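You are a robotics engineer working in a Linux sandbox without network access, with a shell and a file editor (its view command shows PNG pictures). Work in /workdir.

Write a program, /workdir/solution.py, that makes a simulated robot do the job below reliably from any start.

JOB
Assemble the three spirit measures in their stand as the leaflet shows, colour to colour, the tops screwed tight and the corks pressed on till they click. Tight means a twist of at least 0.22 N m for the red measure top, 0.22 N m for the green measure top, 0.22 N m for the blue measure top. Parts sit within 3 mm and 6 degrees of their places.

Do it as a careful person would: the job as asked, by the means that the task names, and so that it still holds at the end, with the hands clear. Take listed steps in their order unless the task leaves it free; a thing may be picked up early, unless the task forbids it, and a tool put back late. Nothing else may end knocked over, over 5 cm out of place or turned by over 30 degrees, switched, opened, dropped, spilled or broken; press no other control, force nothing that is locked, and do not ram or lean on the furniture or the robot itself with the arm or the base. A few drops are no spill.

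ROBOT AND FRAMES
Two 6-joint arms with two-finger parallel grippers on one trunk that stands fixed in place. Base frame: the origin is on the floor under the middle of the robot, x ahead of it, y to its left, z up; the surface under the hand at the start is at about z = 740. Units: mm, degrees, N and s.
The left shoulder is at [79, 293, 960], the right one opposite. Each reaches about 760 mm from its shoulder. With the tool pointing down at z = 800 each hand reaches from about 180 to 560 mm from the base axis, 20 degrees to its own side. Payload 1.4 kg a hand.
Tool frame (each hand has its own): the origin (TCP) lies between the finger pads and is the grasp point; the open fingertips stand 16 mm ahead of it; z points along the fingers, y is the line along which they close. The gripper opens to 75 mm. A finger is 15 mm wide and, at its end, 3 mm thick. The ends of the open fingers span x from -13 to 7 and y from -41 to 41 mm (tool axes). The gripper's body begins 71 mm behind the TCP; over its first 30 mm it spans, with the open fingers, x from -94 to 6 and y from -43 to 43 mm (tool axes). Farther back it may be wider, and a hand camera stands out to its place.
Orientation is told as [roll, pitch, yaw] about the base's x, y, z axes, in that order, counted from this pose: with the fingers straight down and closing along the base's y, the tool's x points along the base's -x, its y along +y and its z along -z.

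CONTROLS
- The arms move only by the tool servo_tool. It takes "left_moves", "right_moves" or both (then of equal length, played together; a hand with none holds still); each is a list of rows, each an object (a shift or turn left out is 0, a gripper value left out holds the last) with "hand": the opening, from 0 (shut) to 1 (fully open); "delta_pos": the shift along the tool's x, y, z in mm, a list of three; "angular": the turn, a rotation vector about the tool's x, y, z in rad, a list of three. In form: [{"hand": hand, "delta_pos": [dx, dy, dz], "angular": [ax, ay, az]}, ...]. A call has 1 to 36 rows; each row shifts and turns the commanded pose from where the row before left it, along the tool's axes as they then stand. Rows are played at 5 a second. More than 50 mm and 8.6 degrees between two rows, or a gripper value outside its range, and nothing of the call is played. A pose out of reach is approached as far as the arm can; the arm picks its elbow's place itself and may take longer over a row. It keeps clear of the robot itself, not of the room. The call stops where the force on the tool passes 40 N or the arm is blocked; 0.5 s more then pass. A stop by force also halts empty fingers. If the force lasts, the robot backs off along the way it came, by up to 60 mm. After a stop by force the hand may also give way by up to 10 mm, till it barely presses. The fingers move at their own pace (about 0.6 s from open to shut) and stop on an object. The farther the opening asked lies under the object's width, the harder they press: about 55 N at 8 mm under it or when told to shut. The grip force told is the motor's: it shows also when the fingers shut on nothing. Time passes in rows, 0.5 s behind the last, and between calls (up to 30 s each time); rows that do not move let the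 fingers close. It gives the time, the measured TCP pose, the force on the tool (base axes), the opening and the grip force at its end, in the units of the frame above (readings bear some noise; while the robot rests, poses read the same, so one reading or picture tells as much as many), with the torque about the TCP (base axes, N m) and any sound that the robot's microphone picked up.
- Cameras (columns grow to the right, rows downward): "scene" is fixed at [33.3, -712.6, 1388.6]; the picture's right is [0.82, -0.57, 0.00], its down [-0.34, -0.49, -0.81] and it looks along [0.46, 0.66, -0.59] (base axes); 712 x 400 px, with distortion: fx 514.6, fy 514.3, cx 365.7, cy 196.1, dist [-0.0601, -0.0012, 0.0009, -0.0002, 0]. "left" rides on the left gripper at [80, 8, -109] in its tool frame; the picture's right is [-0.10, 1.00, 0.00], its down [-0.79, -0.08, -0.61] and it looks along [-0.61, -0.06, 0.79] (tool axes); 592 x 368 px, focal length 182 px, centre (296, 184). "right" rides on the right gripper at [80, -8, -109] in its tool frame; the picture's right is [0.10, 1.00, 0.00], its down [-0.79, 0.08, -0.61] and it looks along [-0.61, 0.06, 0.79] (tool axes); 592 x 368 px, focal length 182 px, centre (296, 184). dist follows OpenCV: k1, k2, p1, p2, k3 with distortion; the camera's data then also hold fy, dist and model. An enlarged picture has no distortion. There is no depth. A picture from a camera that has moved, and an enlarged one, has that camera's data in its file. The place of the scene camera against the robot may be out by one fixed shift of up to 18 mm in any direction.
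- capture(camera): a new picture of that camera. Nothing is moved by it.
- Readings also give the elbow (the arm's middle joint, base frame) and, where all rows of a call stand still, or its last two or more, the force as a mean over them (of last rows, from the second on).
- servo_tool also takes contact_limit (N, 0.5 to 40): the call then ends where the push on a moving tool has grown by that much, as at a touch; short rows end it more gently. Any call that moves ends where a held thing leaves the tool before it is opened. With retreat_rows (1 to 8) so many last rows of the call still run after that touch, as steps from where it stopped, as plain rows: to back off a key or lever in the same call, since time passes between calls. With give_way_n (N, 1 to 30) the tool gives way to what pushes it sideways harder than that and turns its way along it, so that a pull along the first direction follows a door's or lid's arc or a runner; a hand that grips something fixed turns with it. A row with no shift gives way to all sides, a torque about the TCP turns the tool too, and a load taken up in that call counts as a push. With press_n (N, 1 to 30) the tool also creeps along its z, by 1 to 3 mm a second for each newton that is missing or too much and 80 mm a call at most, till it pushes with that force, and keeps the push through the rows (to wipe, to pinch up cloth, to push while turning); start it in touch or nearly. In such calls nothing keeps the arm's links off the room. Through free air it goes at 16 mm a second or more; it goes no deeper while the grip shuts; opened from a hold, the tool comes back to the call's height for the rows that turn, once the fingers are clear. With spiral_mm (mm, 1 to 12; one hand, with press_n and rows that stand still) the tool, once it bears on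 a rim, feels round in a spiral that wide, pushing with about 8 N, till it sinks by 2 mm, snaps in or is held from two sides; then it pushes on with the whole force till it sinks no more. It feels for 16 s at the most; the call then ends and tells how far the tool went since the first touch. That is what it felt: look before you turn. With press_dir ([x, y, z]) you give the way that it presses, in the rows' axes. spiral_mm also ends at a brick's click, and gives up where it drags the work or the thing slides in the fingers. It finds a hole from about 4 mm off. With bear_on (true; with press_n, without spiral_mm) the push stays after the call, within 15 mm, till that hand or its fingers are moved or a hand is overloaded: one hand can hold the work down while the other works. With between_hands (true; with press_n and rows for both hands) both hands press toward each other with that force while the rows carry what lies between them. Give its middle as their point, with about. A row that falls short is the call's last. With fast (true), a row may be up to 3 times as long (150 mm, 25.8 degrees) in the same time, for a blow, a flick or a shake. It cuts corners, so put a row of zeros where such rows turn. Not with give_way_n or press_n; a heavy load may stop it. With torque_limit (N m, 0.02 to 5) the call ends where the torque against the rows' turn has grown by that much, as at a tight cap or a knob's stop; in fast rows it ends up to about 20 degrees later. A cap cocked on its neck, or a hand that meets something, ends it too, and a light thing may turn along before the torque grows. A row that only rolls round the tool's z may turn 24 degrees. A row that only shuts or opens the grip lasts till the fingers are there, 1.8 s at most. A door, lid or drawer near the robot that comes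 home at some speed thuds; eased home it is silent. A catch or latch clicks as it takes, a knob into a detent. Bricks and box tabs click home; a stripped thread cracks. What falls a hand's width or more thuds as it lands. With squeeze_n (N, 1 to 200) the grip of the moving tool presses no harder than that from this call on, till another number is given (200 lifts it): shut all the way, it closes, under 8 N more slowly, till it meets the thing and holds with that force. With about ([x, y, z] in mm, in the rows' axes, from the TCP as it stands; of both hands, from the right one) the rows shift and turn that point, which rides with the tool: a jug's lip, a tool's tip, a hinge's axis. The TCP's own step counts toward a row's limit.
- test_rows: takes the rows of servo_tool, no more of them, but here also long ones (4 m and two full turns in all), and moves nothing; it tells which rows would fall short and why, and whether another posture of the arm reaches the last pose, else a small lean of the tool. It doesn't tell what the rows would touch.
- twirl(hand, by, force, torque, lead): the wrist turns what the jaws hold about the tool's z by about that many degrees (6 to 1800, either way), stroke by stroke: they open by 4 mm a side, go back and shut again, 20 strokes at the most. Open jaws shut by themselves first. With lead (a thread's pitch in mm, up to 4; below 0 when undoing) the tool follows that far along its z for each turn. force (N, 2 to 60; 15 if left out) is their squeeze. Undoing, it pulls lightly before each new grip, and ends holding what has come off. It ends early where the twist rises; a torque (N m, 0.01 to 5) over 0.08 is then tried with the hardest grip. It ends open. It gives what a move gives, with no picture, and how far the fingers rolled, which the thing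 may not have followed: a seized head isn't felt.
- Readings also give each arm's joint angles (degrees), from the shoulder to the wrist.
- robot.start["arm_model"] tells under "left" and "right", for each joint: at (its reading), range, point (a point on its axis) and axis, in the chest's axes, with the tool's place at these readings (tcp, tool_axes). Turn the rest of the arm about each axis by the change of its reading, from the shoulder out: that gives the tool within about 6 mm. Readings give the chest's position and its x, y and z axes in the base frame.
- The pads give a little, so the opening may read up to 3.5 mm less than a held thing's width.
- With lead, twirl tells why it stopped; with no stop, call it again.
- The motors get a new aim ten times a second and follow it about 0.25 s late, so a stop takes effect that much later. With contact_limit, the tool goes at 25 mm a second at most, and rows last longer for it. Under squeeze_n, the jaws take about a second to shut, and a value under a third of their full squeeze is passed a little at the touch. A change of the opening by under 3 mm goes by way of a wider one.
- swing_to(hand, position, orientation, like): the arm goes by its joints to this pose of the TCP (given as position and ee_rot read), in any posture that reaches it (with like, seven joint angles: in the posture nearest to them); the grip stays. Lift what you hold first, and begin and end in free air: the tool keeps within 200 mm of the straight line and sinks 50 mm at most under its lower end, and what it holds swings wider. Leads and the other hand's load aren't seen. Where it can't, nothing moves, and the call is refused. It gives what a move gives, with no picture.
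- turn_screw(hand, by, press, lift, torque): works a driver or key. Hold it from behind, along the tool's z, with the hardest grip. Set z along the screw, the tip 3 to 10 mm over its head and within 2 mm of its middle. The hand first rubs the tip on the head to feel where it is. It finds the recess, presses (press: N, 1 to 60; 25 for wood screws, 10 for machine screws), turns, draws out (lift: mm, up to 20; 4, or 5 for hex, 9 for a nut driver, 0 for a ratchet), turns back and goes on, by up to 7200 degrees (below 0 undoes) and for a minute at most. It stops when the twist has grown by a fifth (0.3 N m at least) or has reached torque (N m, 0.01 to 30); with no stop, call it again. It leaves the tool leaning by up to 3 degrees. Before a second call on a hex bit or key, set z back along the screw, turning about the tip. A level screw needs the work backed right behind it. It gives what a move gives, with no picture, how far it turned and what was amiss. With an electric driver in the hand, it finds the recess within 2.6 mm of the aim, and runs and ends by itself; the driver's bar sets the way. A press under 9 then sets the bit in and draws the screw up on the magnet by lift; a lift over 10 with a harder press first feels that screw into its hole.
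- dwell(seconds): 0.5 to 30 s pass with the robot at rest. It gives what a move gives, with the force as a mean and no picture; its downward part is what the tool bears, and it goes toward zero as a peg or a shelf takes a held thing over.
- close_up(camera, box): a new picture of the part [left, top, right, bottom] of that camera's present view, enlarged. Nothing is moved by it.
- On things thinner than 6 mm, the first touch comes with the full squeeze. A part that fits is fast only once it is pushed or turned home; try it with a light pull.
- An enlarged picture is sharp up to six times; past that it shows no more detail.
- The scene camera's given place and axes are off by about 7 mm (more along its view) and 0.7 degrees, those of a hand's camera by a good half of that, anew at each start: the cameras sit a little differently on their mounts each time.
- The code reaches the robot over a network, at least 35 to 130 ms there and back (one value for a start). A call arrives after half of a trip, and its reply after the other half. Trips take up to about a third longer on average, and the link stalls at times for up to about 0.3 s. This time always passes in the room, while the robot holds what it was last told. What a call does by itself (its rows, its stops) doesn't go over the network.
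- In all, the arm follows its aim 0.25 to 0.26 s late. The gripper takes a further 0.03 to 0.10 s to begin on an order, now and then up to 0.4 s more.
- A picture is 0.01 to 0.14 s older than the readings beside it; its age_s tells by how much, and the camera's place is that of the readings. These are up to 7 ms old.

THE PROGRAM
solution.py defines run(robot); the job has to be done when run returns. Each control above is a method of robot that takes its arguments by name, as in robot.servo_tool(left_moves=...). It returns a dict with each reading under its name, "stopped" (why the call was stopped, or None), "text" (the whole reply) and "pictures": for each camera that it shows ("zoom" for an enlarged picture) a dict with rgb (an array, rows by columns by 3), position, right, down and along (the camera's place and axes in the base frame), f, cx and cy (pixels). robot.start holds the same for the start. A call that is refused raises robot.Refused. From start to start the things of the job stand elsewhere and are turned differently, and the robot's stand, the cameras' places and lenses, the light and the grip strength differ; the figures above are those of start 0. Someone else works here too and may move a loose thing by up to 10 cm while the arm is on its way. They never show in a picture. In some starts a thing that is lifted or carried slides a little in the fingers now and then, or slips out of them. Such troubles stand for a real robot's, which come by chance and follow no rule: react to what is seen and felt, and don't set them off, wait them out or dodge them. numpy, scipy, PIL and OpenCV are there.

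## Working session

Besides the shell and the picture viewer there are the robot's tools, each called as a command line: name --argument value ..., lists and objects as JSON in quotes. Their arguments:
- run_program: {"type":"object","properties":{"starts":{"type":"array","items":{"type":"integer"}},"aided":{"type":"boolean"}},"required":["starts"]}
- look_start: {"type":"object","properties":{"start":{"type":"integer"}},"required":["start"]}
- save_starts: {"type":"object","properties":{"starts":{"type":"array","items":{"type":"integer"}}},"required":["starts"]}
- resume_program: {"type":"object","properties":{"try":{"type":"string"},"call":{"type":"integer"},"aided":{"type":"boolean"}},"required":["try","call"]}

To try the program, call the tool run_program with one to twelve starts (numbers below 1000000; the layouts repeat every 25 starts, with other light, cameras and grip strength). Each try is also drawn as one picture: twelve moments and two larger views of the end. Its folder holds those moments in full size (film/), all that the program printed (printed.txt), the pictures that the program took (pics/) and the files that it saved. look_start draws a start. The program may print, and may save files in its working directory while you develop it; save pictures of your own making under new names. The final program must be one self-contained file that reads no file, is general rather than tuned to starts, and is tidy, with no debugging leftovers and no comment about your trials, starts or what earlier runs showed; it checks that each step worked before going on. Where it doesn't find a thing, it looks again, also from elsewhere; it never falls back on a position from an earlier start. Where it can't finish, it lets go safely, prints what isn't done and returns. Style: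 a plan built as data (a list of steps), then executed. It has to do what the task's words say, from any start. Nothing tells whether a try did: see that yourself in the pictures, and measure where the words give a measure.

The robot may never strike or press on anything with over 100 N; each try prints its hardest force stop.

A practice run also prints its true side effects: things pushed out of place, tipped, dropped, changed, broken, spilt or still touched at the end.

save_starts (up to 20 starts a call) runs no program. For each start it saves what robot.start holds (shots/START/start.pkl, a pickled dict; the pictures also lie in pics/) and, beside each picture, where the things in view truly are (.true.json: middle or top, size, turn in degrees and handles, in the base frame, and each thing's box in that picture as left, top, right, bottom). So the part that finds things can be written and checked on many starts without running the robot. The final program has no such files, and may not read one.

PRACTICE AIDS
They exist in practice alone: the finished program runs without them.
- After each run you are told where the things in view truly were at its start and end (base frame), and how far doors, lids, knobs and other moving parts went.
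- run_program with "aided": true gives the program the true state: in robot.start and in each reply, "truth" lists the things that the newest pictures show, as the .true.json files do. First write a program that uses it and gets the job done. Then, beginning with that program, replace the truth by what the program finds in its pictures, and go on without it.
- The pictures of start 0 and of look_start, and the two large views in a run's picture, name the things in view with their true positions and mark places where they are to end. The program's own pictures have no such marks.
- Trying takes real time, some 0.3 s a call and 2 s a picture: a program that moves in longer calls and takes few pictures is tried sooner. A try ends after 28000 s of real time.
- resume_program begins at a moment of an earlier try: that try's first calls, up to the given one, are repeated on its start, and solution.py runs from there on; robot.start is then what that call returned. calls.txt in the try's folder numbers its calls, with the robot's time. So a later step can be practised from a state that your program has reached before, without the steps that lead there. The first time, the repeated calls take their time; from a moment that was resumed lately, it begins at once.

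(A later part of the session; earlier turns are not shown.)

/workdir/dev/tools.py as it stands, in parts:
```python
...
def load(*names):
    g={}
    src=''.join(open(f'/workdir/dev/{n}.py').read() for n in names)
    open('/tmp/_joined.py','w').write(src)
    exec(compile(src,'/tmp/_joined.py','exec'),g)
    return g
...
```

View /workdir/runs/032_start23/film.png

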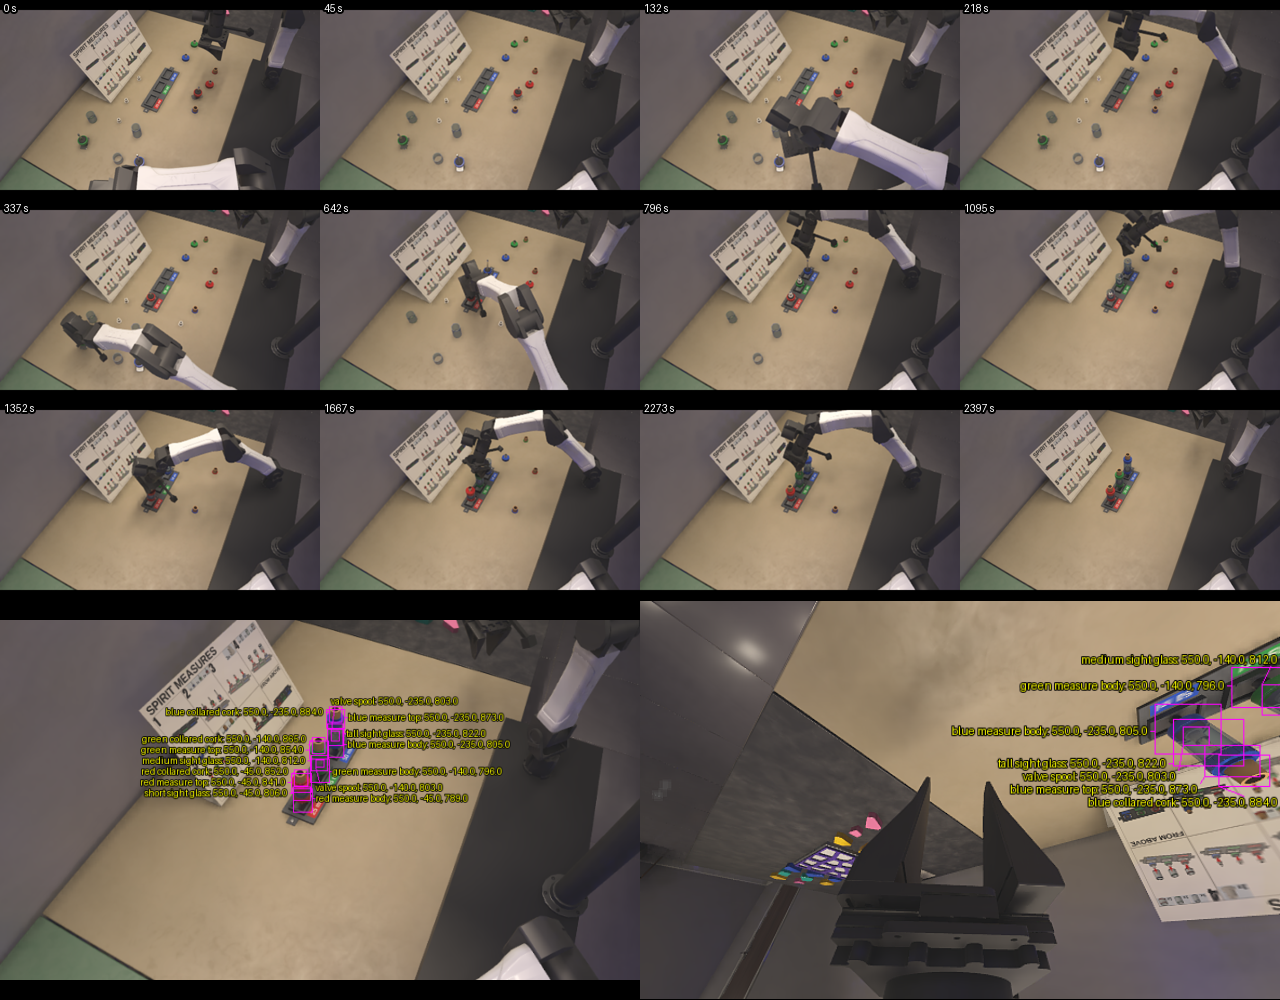

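```bash
cd /workdir; cat runs/032_start23/pics/988_zoom.json; echo; ls runs/032_start23/pics | sort -n | tail -4; python3 - <<'E'
import json,glob,os,numpy as np
for s in (12,17,25,29,32,34,39,20,21,22,23,24):
    T={int(l.split()[0]):float(l.split()[1]) for l in open(f'runs/032_start{s}/calls.txt')}
    rows=[]
    for f in glob.glob(f'runs/032_start{s}/pics/*_zoom.json'):
        n=int(os.path.basename(f).split('_')[0]); j=json.load(open(f)); rows.append((n,j))
    rows.sort(key=lambda r:r[0])
    if s==12: print(rows[0][1].keys())
    out=[]
    for n,j in rows:
        f=j['f']; p=np.array(j['position']); 
        if p[2]>740+245 and n>60: out.append(f"{n}@{T.get(n,0):.0f}")
    print(s,' '.join(out[:200]))
E
```

```text
{"position": [504.1, -162.9, 901.1], "right": [-0.9512, 0.3001, -0.0731], "down": [0.0333, 0.3349, 0.9416], "along": [0.3071, 0.8932, -0.3286], "f": 742.2, "cx": 289.9, "cy": 380.3, "age_s": 0.02}
1664_zoom.json
1664_zoom.png
1665_zoom.json
1665_zoom.png
dict_keys(['position', 'right', 'down', 'along', 'f', 'cx', 'cy', 'age_s'])
12 62@123 69@132 70@132 74@139 75@139 78@144 82@147 83@151 86@153 87@157 89@158 92@162 93@165 95@166 96@169 97@170 100@176 101@178 103@178 106@184 107@184 111@189 114@194 118@199 121@203 127@210 130@214 131@214 133@215 136@224 137@226 141@234 142@234 145@239 146@240 149@249 150@250 152@251 155@256 156@257 159@261 160@261 161@261 1481@0 1482@0 1489@0 1490@0 1499@0 1500@0
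17 62@125 69@133 70@134 74@140 77@144 78@147 79@151 83@157 84@158 86@161 87@162 88@162 89@165 92@169 93@170 97@176 98@178 102@183 103@184 106@186 110@191 113@196 117@199 118@203 124@208 125@209 128@220 129@224 130@224 131@224 135@230 136@232 137@233 140@237 141@240 142@240 146@250 147@251 150@256 151@257 313@478 314@479 1386@0 1387@0 1422@0 1423@0 1430@0 1431@0 1440@0 1441@0
25 63@127 71@139 78@146 79@148 83@153 86@158 90@164 93@168 94@168 96@172 99@176 100@176 101@181 105@184 106@189 109@190 110@192 114@197 117@201 121@208 124@211 130@218 133@222 134@222 135@223 137@235 140@238 143@241 144@244 146@248 149@255 152@259 153@260 157@266 158@266 159@269 162@278 163@282 599@896 600@897 601@899 1085@1706 1086@1707 1368@0 1369@0 1373@0 1374@0 1397@0 1398@0 1405@0 1406@0 1413@0 1414@0
29 63@123 70@134 73@138 77@143 80@147 84@151 85@152 86@152 87@156 91@160 92@160 93@164 94@164 95@164 99@174 100@174 101@176 102@177 103@177 107@183 110@189 114@194 117@196 120@201 126@208 129@213 130@213 132@217 133@218 136@219 137@225 141@232 142@232 145@236 146@238 147@240 148@240 152@249 153@250 156@255 157@256 161@267 162@269 163@274 427@660 428@661 1170@1775 1171@1777 1471@0 1472@0 1500@0 1501@0 1511@0 1512@0 1519@0 1520@0
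32 63@124 70@133 74@140 77@147 81@151 84@156 85@159 89@164 90@164 94@170 95@170 96@176 100@179 101@184 102@184 106@189 109@194 112@198 113@199 115@200 118@206 124@213 127@215 128@219 132@229 133@232 134@233 135@233 136@236 140@240 141@241 142@242 145@247 146@250 150@257 153@261 154@263 157@267 158@267 728@1075 729@1076 730@1077 1269@1936 1270@1937 1577@2370 1578@0 1584@0 1585@0 1597@0 1598@0 1603@0 1604@0 1627@0 1628@0 1637@0 1638@0 1645@0 1646@0
34 62@126 69@138 73@146 76@151 80@154 81@154 82@158 86@164 89@167 90@170 92@171 99@182 100@183 101@183 102@188 105@192 106@192 110@199 111@199 115@204 118@208 121@213 125@217 131@224 134@233 135@234 136@235 137@240 141@244 142@247 143@247 146@251 150@258 151@258 154@270 155@273 156@278 159@287 160@287 189@344 195@359 196@360 668@1036 669@1038 729@1119 730@1119 731@1120 1577@0 1578@0 1588@0 1589@0 1598@0 1599@0
39 63@121 70@132 71@133 72@136 76@143 77@143 80@148 84@155 87@160 88@163 90@164 93@168 97@176 98@177 99@177 100@181 104@183 105@186 109@190 112@194 113@195 117@200 122@207 126@212 127@212 128@212 131@225 132@225 133@228 137@232 138@234 139@236 142@244 146@249 149@252 150@254 153@262 154@266 1493@0 1494@0 1528@0 1529@0 1538@0 1539@0 1546@0 1547@0
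20 62@124 69@135 70@136 74@142 75@143 76@143 80@150 83@154 84@157 85@158 86@158 90@165 91@165 92@166 96@174 97@174 100@179 104@185 107@190 111@191 114@196 120@205 123@209 124@209 125@209 129@224 132@228 133@228 135@230 136@232 139@235 140@235 143@240 144@241 148@252 151@255 152@256 153@257 343@531 344@531 644@932 645@932 646@935 1443@0 1444@0 1477@0 1478@0 1487@0 1488@0 1495@0 1496@0
21 62@130 69@135 70@139 71@140 75@145 78@149 82@158 83@158 84@159 85@162 86@163 87@163 91@169 92@172 93@173 96@179 97@181 101@188 105@192 108@195 112@199 113@200 116@205 122@213 125@215 126@222 128@227 131@231 132@233 133@233 137@240 138@245 141@246 142@250 145@253 149@258 150@259 151@260 616@951 617@952 662@1011 663@1012 664@1014 1467@0 1468@0 1501@0 1502@0 1512@0 1513@0 1520@0 1521@0
22 61@124 68@132 71@135 75@140 78@144 82@150 83@150 84@151 87@155 88@158 90@159 91@162 94@167 95@168 97@174 98@175 99@176 102@182 103@182 107@186 110@189 114@195 117@200 123@207 126@211 127@212 128@212 132@217 133@221 137@228 138@228 141@240 142@240 143@240 144@244 148@248 149@248 150@251 153@255 156@264 157@264 161@273 164@278 170@286 173@290 177@300 180@309 186@318 189@326 195@338 198@342 204@358 213@372 217@376 223@382 226@384 231@389 232@392 540@810 541@810 772@1142 773@1144 774@1145 1284@1961 1285@1963 1591@0 1592@0 1599@0 1600@0 1607@0 1608@0
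23 64@126 71@134 75@140 78@144 82@150 83@150 84@152 85@153 86@153 90@158 91@161 94@164 95@169 97@172 100@177 101@178 105@180 108@186 112@191 113@191 116@197 117@197 123@207 126@211 127@212 129@213 130@218 131@222 132@222 135@225 139@231 140@234 143@241 144@241 145@243 149@249 152@251 155@263 156@264 321@538 1283@1939 1284@1942 1286@1947 1287@1949 1315@2001 1316@2003 1607@0 1608@0 1617@0 1618@0 1624@0 1625@0 1627@0 1628@0 1648@0 1649@0 1656@0 1657@0 1664@0 1665@0
24 62@123 69@132 70@133 74@138 77@142 81@146 82@150 83@150 86@155 87@156 89@160 90@160 91@163 94@167 95@168 97@171 98@172 101@178 102@179 104@180 107@186 108@186 112@191 115@197 119@199 122@204 128@212 131@216 132@216 133@217 137@221 138@225 142@232 143@232 144@240 145@240 148@245 152@250 153@253 156@257 159@266 160@266 164@275 165@276 168@281 172@288 178@297 181@304 182@304 185@312 191@330 194@333 200@342 203@349 210@358 219@374 222@379 223@379 722@1036 723@1037 724@1037 1526@0 1527@0 1541@0 1542@0 1567@0 1568@0 1577@0 1578@0 1585@0 1586@0
```

```bash
cd /workdir; cat > /tmp/ev.py <<'E'
import glob,os,cv2,numpy as np
EV=[(17,313,314),(25,599,601),(25,1085,1086),(29,427,428),(29,1170,1171),(32,728,730),(32,1269,1270),(34,189,196),(34,668,669),(34,729,731),(20,343,344),(20,644,646),(21,616,617),(21,662,664),(22,540,541),(22,772,774),(22,1284,1285),(23,321,321),(23,1283,1287),(23,1315,1316),(24,722,724)]
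rows=[]
for s,a,b in EV:
    N=sorted(int(os.path.basename(f).split('_')[0]) for f in glob.glob(f'runs/032_start{s}/pics/*_zoom.png'))
    i=N.index(a); k=N.index(b); pick=[N[i-3],N[i-2],N[i-1],a,b,N[k+1]]
    row=[]
    for n in pick:
        im=cv2.resize(cv2.imread(f'runs/032_start{s}/pics/{n:03d}_zoom.png'),(260,162),interpolation=cv2.INTER_AREA)
        cv2.putText(im,f'{s}:{n}',(3,14),0,0.5,(0,255,255),1); row.append(im)
    rows.append(np.hstack(row))
for k in range(3): cv2.imwrite(f'pics/ev{k}.png',np.vstack(rows[7*k:7*k+7]))
N=sorted(int(os.path.basename(f).split('_')[0]) for f in glob.glob('runs/032_start23/pics/*_zoom.png'))
cv2.imwrite('pics/ev3.png',np.vstack([np.hstack([cv2.resize(cv2.imread(f'runs/032_start23/pics/{n:03d}_zoom.png'),(390,243)) for n in N[len(N)-16+4*r:][:4]]) for r in range(4)]))
E
python3 /tmp/ev.py
```

```text
(no output)
```

View /workdir/pics/ev0.png

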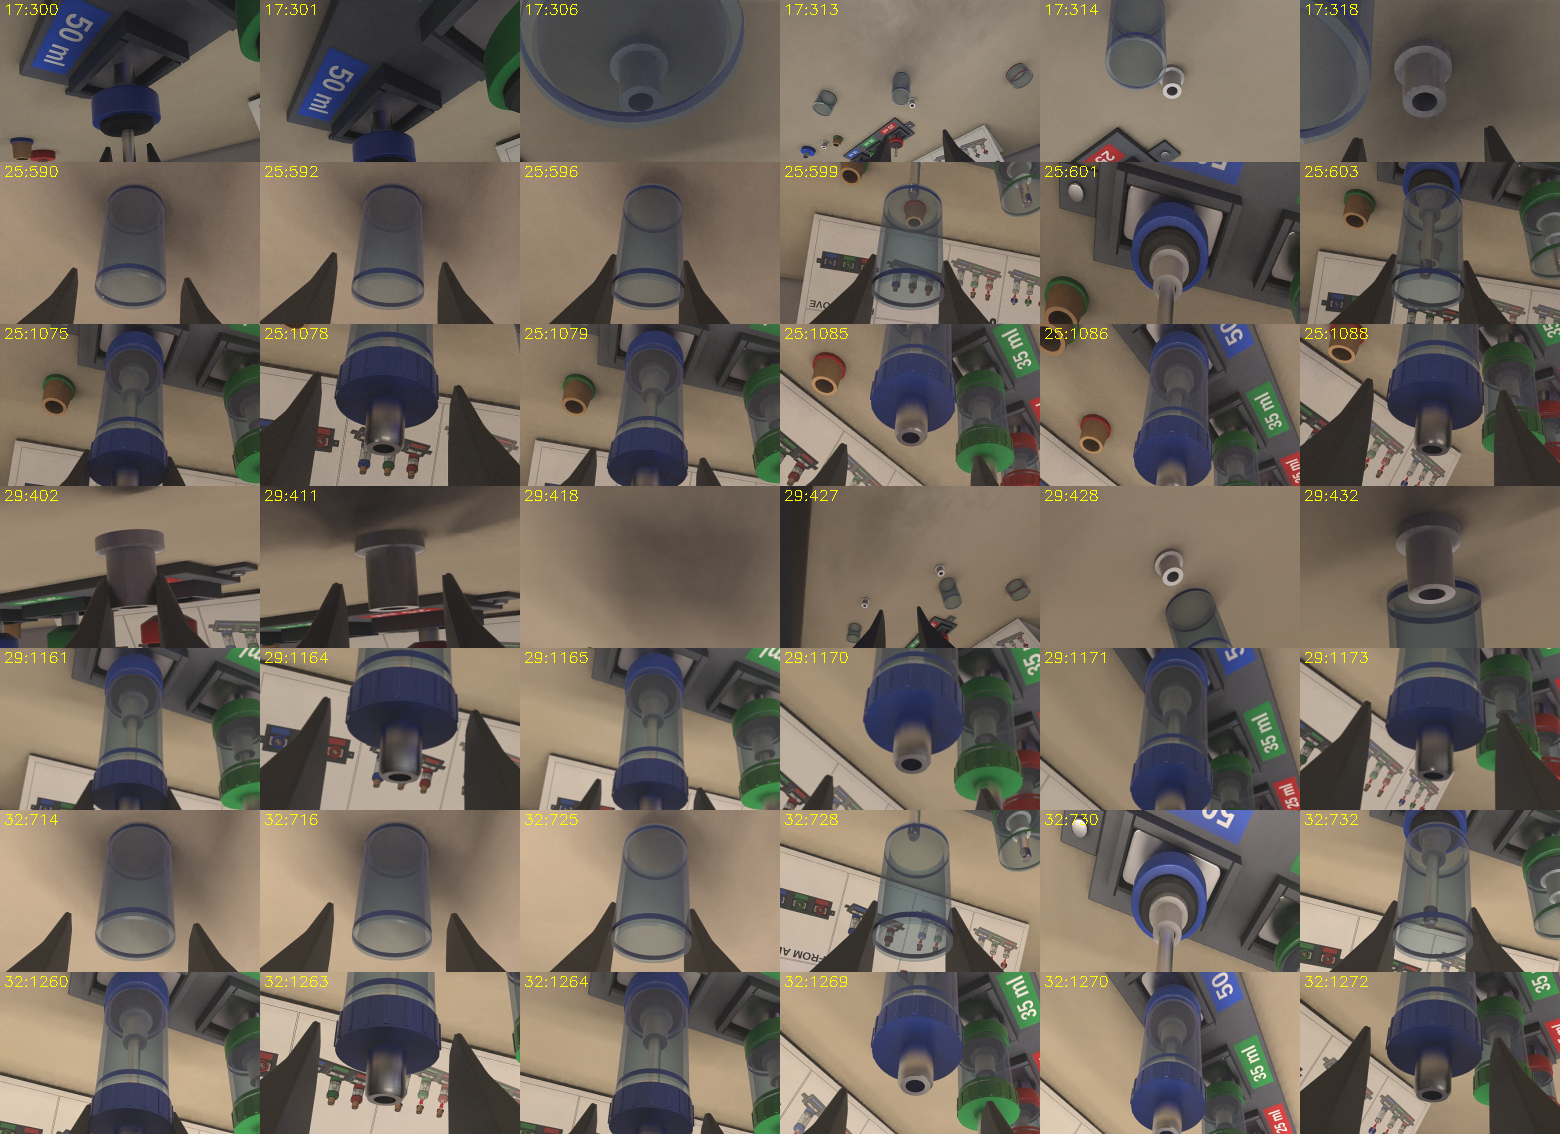

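View /workdir/pics/ev1.png

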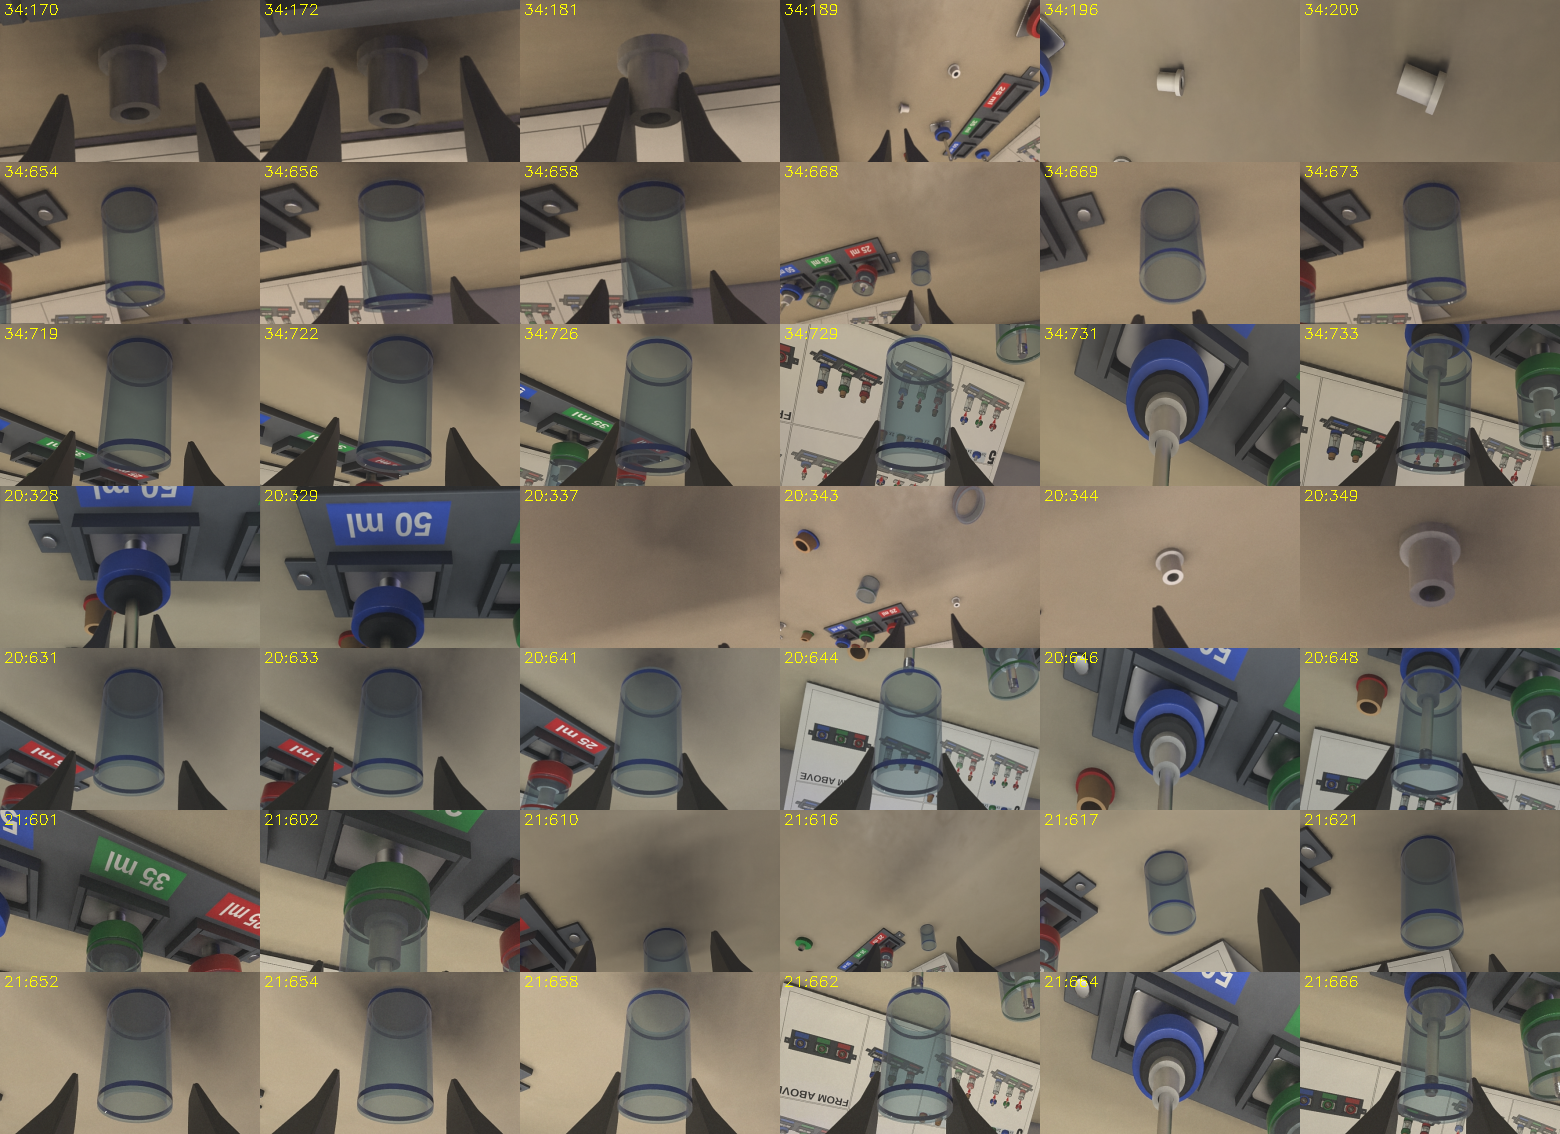

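View /workdir/pics/ev2.png

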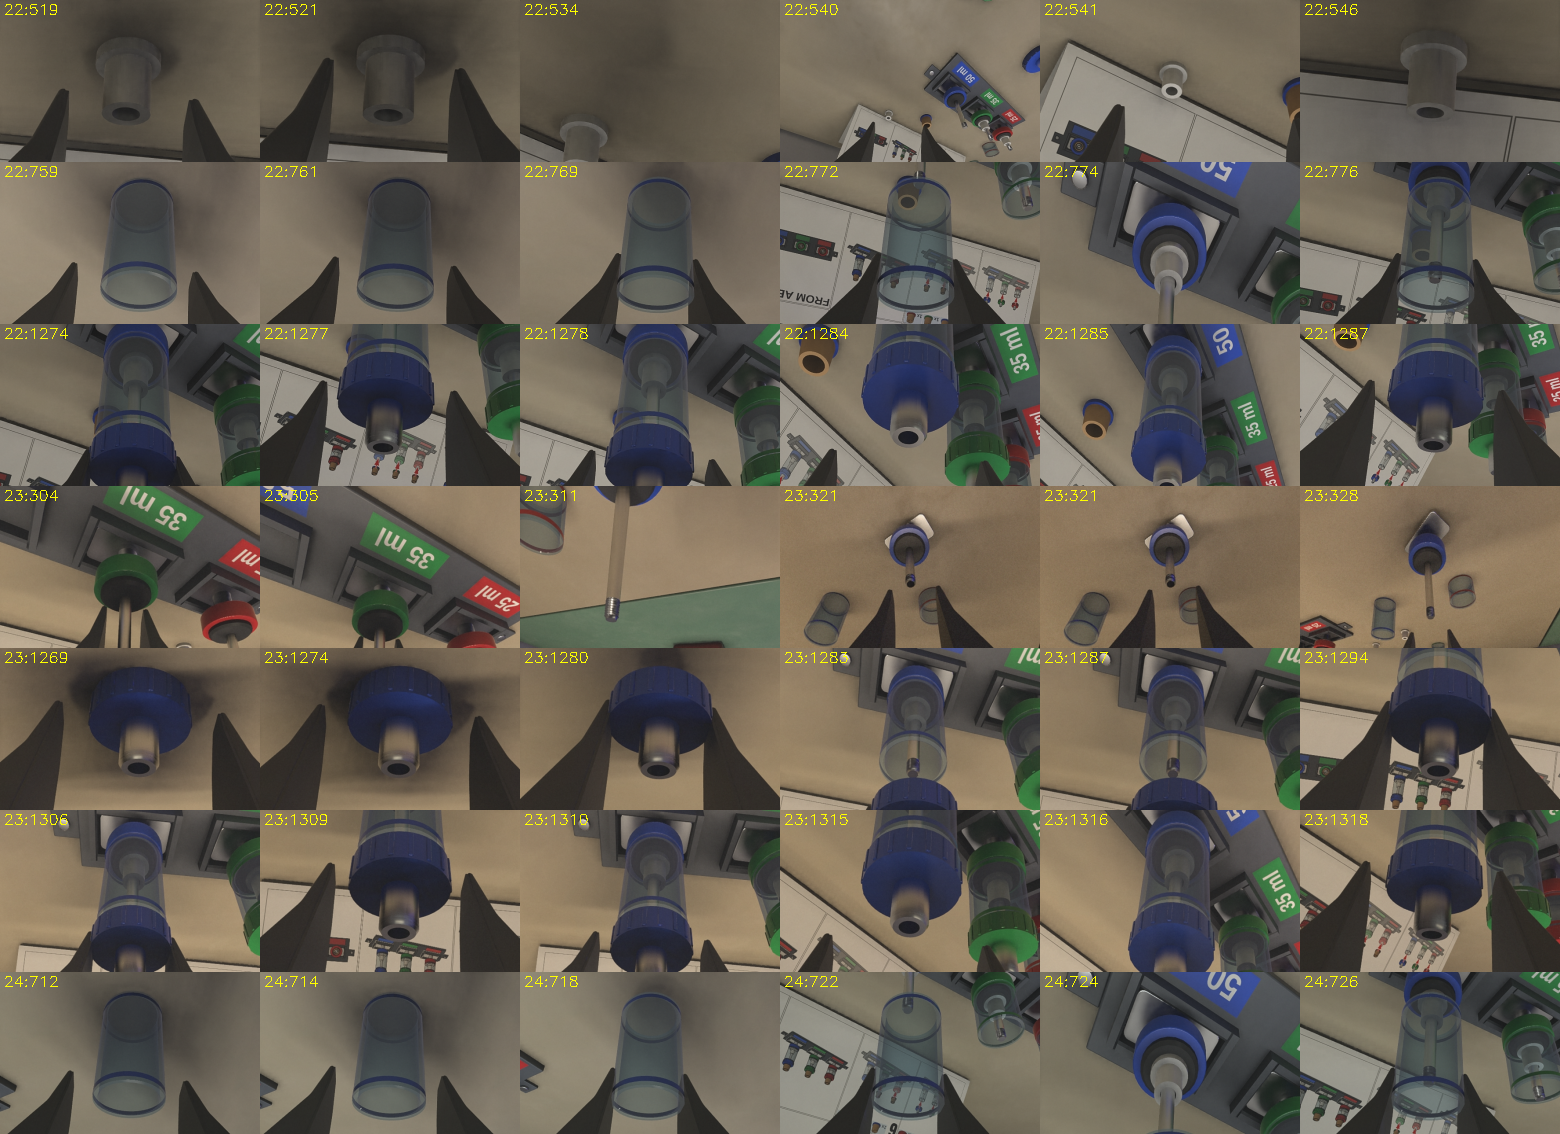

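View /workdir/pics/ev3.png

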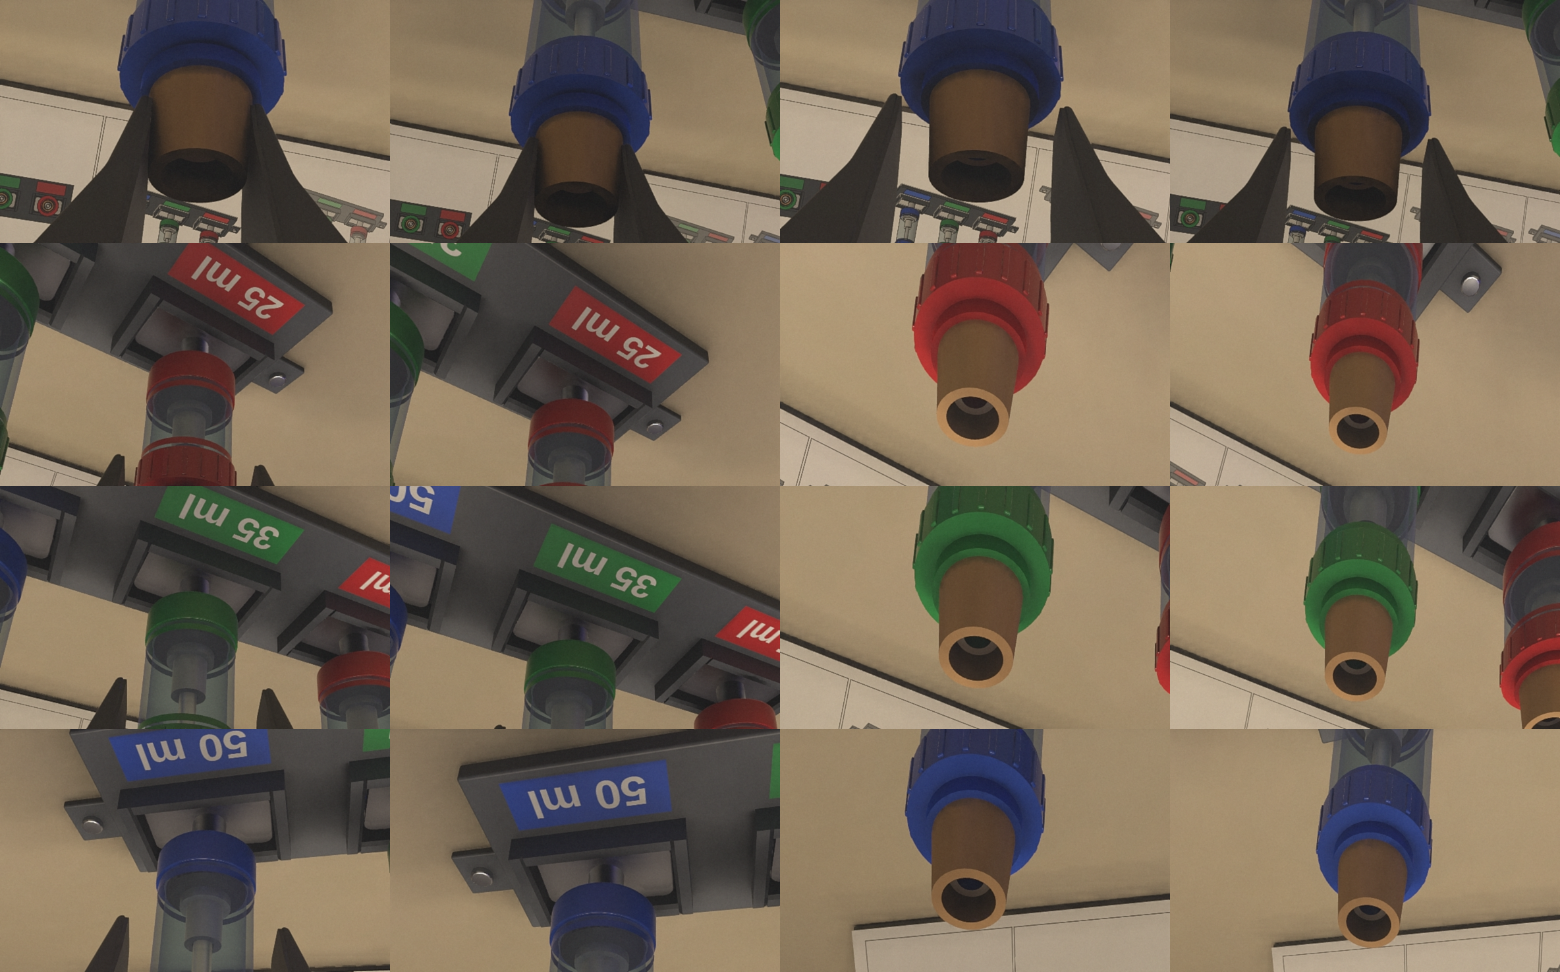

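```bash
cd /workdir; cat > /tmp/wide.py <<'E'
import json,glob,os,sys,numpy as np
for d in sorted(glob.glob(f'runs/{sys.argv[1]}_start*')):
    rows=sorted((int(os.path.basename(f).split('_')[0]),json.load(open(f))) for f in glob.glob(d+'/pics/*_zoom.json'))
    H=[j['position'][2]-740 for n,j in rows]
    first=next(i for i in range(25,len(rows)) if max(H[i:i+4])<200 and rows[i][0]>100)
    print(d[5:],'survey ends',rows[first][0],' '.join(f"{n}(f{j['f']:.0f},h{j['position'][2]-740:.0f})" for n,j in rows[first:] if j['f']<345 and j['position'][2]>740+205 or j['f']<270))
E
python3 /tmp/wide.py 032 | cut -c1-330; cmp solution.py old/final1.py && echo same
```

```text
032_start12 survey ends 168 
032_start17 survey ends 158 
032_start20 survey ends 158 343(f321,h285)
032_start21 survey ends 156 
032_start22 survey ends 237 540(f318,h280)
032_start23 survey ends 161 
032_start24 survey ends 228 
032_start25 survey ends 168 
032_start29 survey ends 167 
032_start32 survey ends 163 
032_start34 survey ends 168 189(f331,h294) 668(f341,h291)
032_start39 survey ends 159 
same
```

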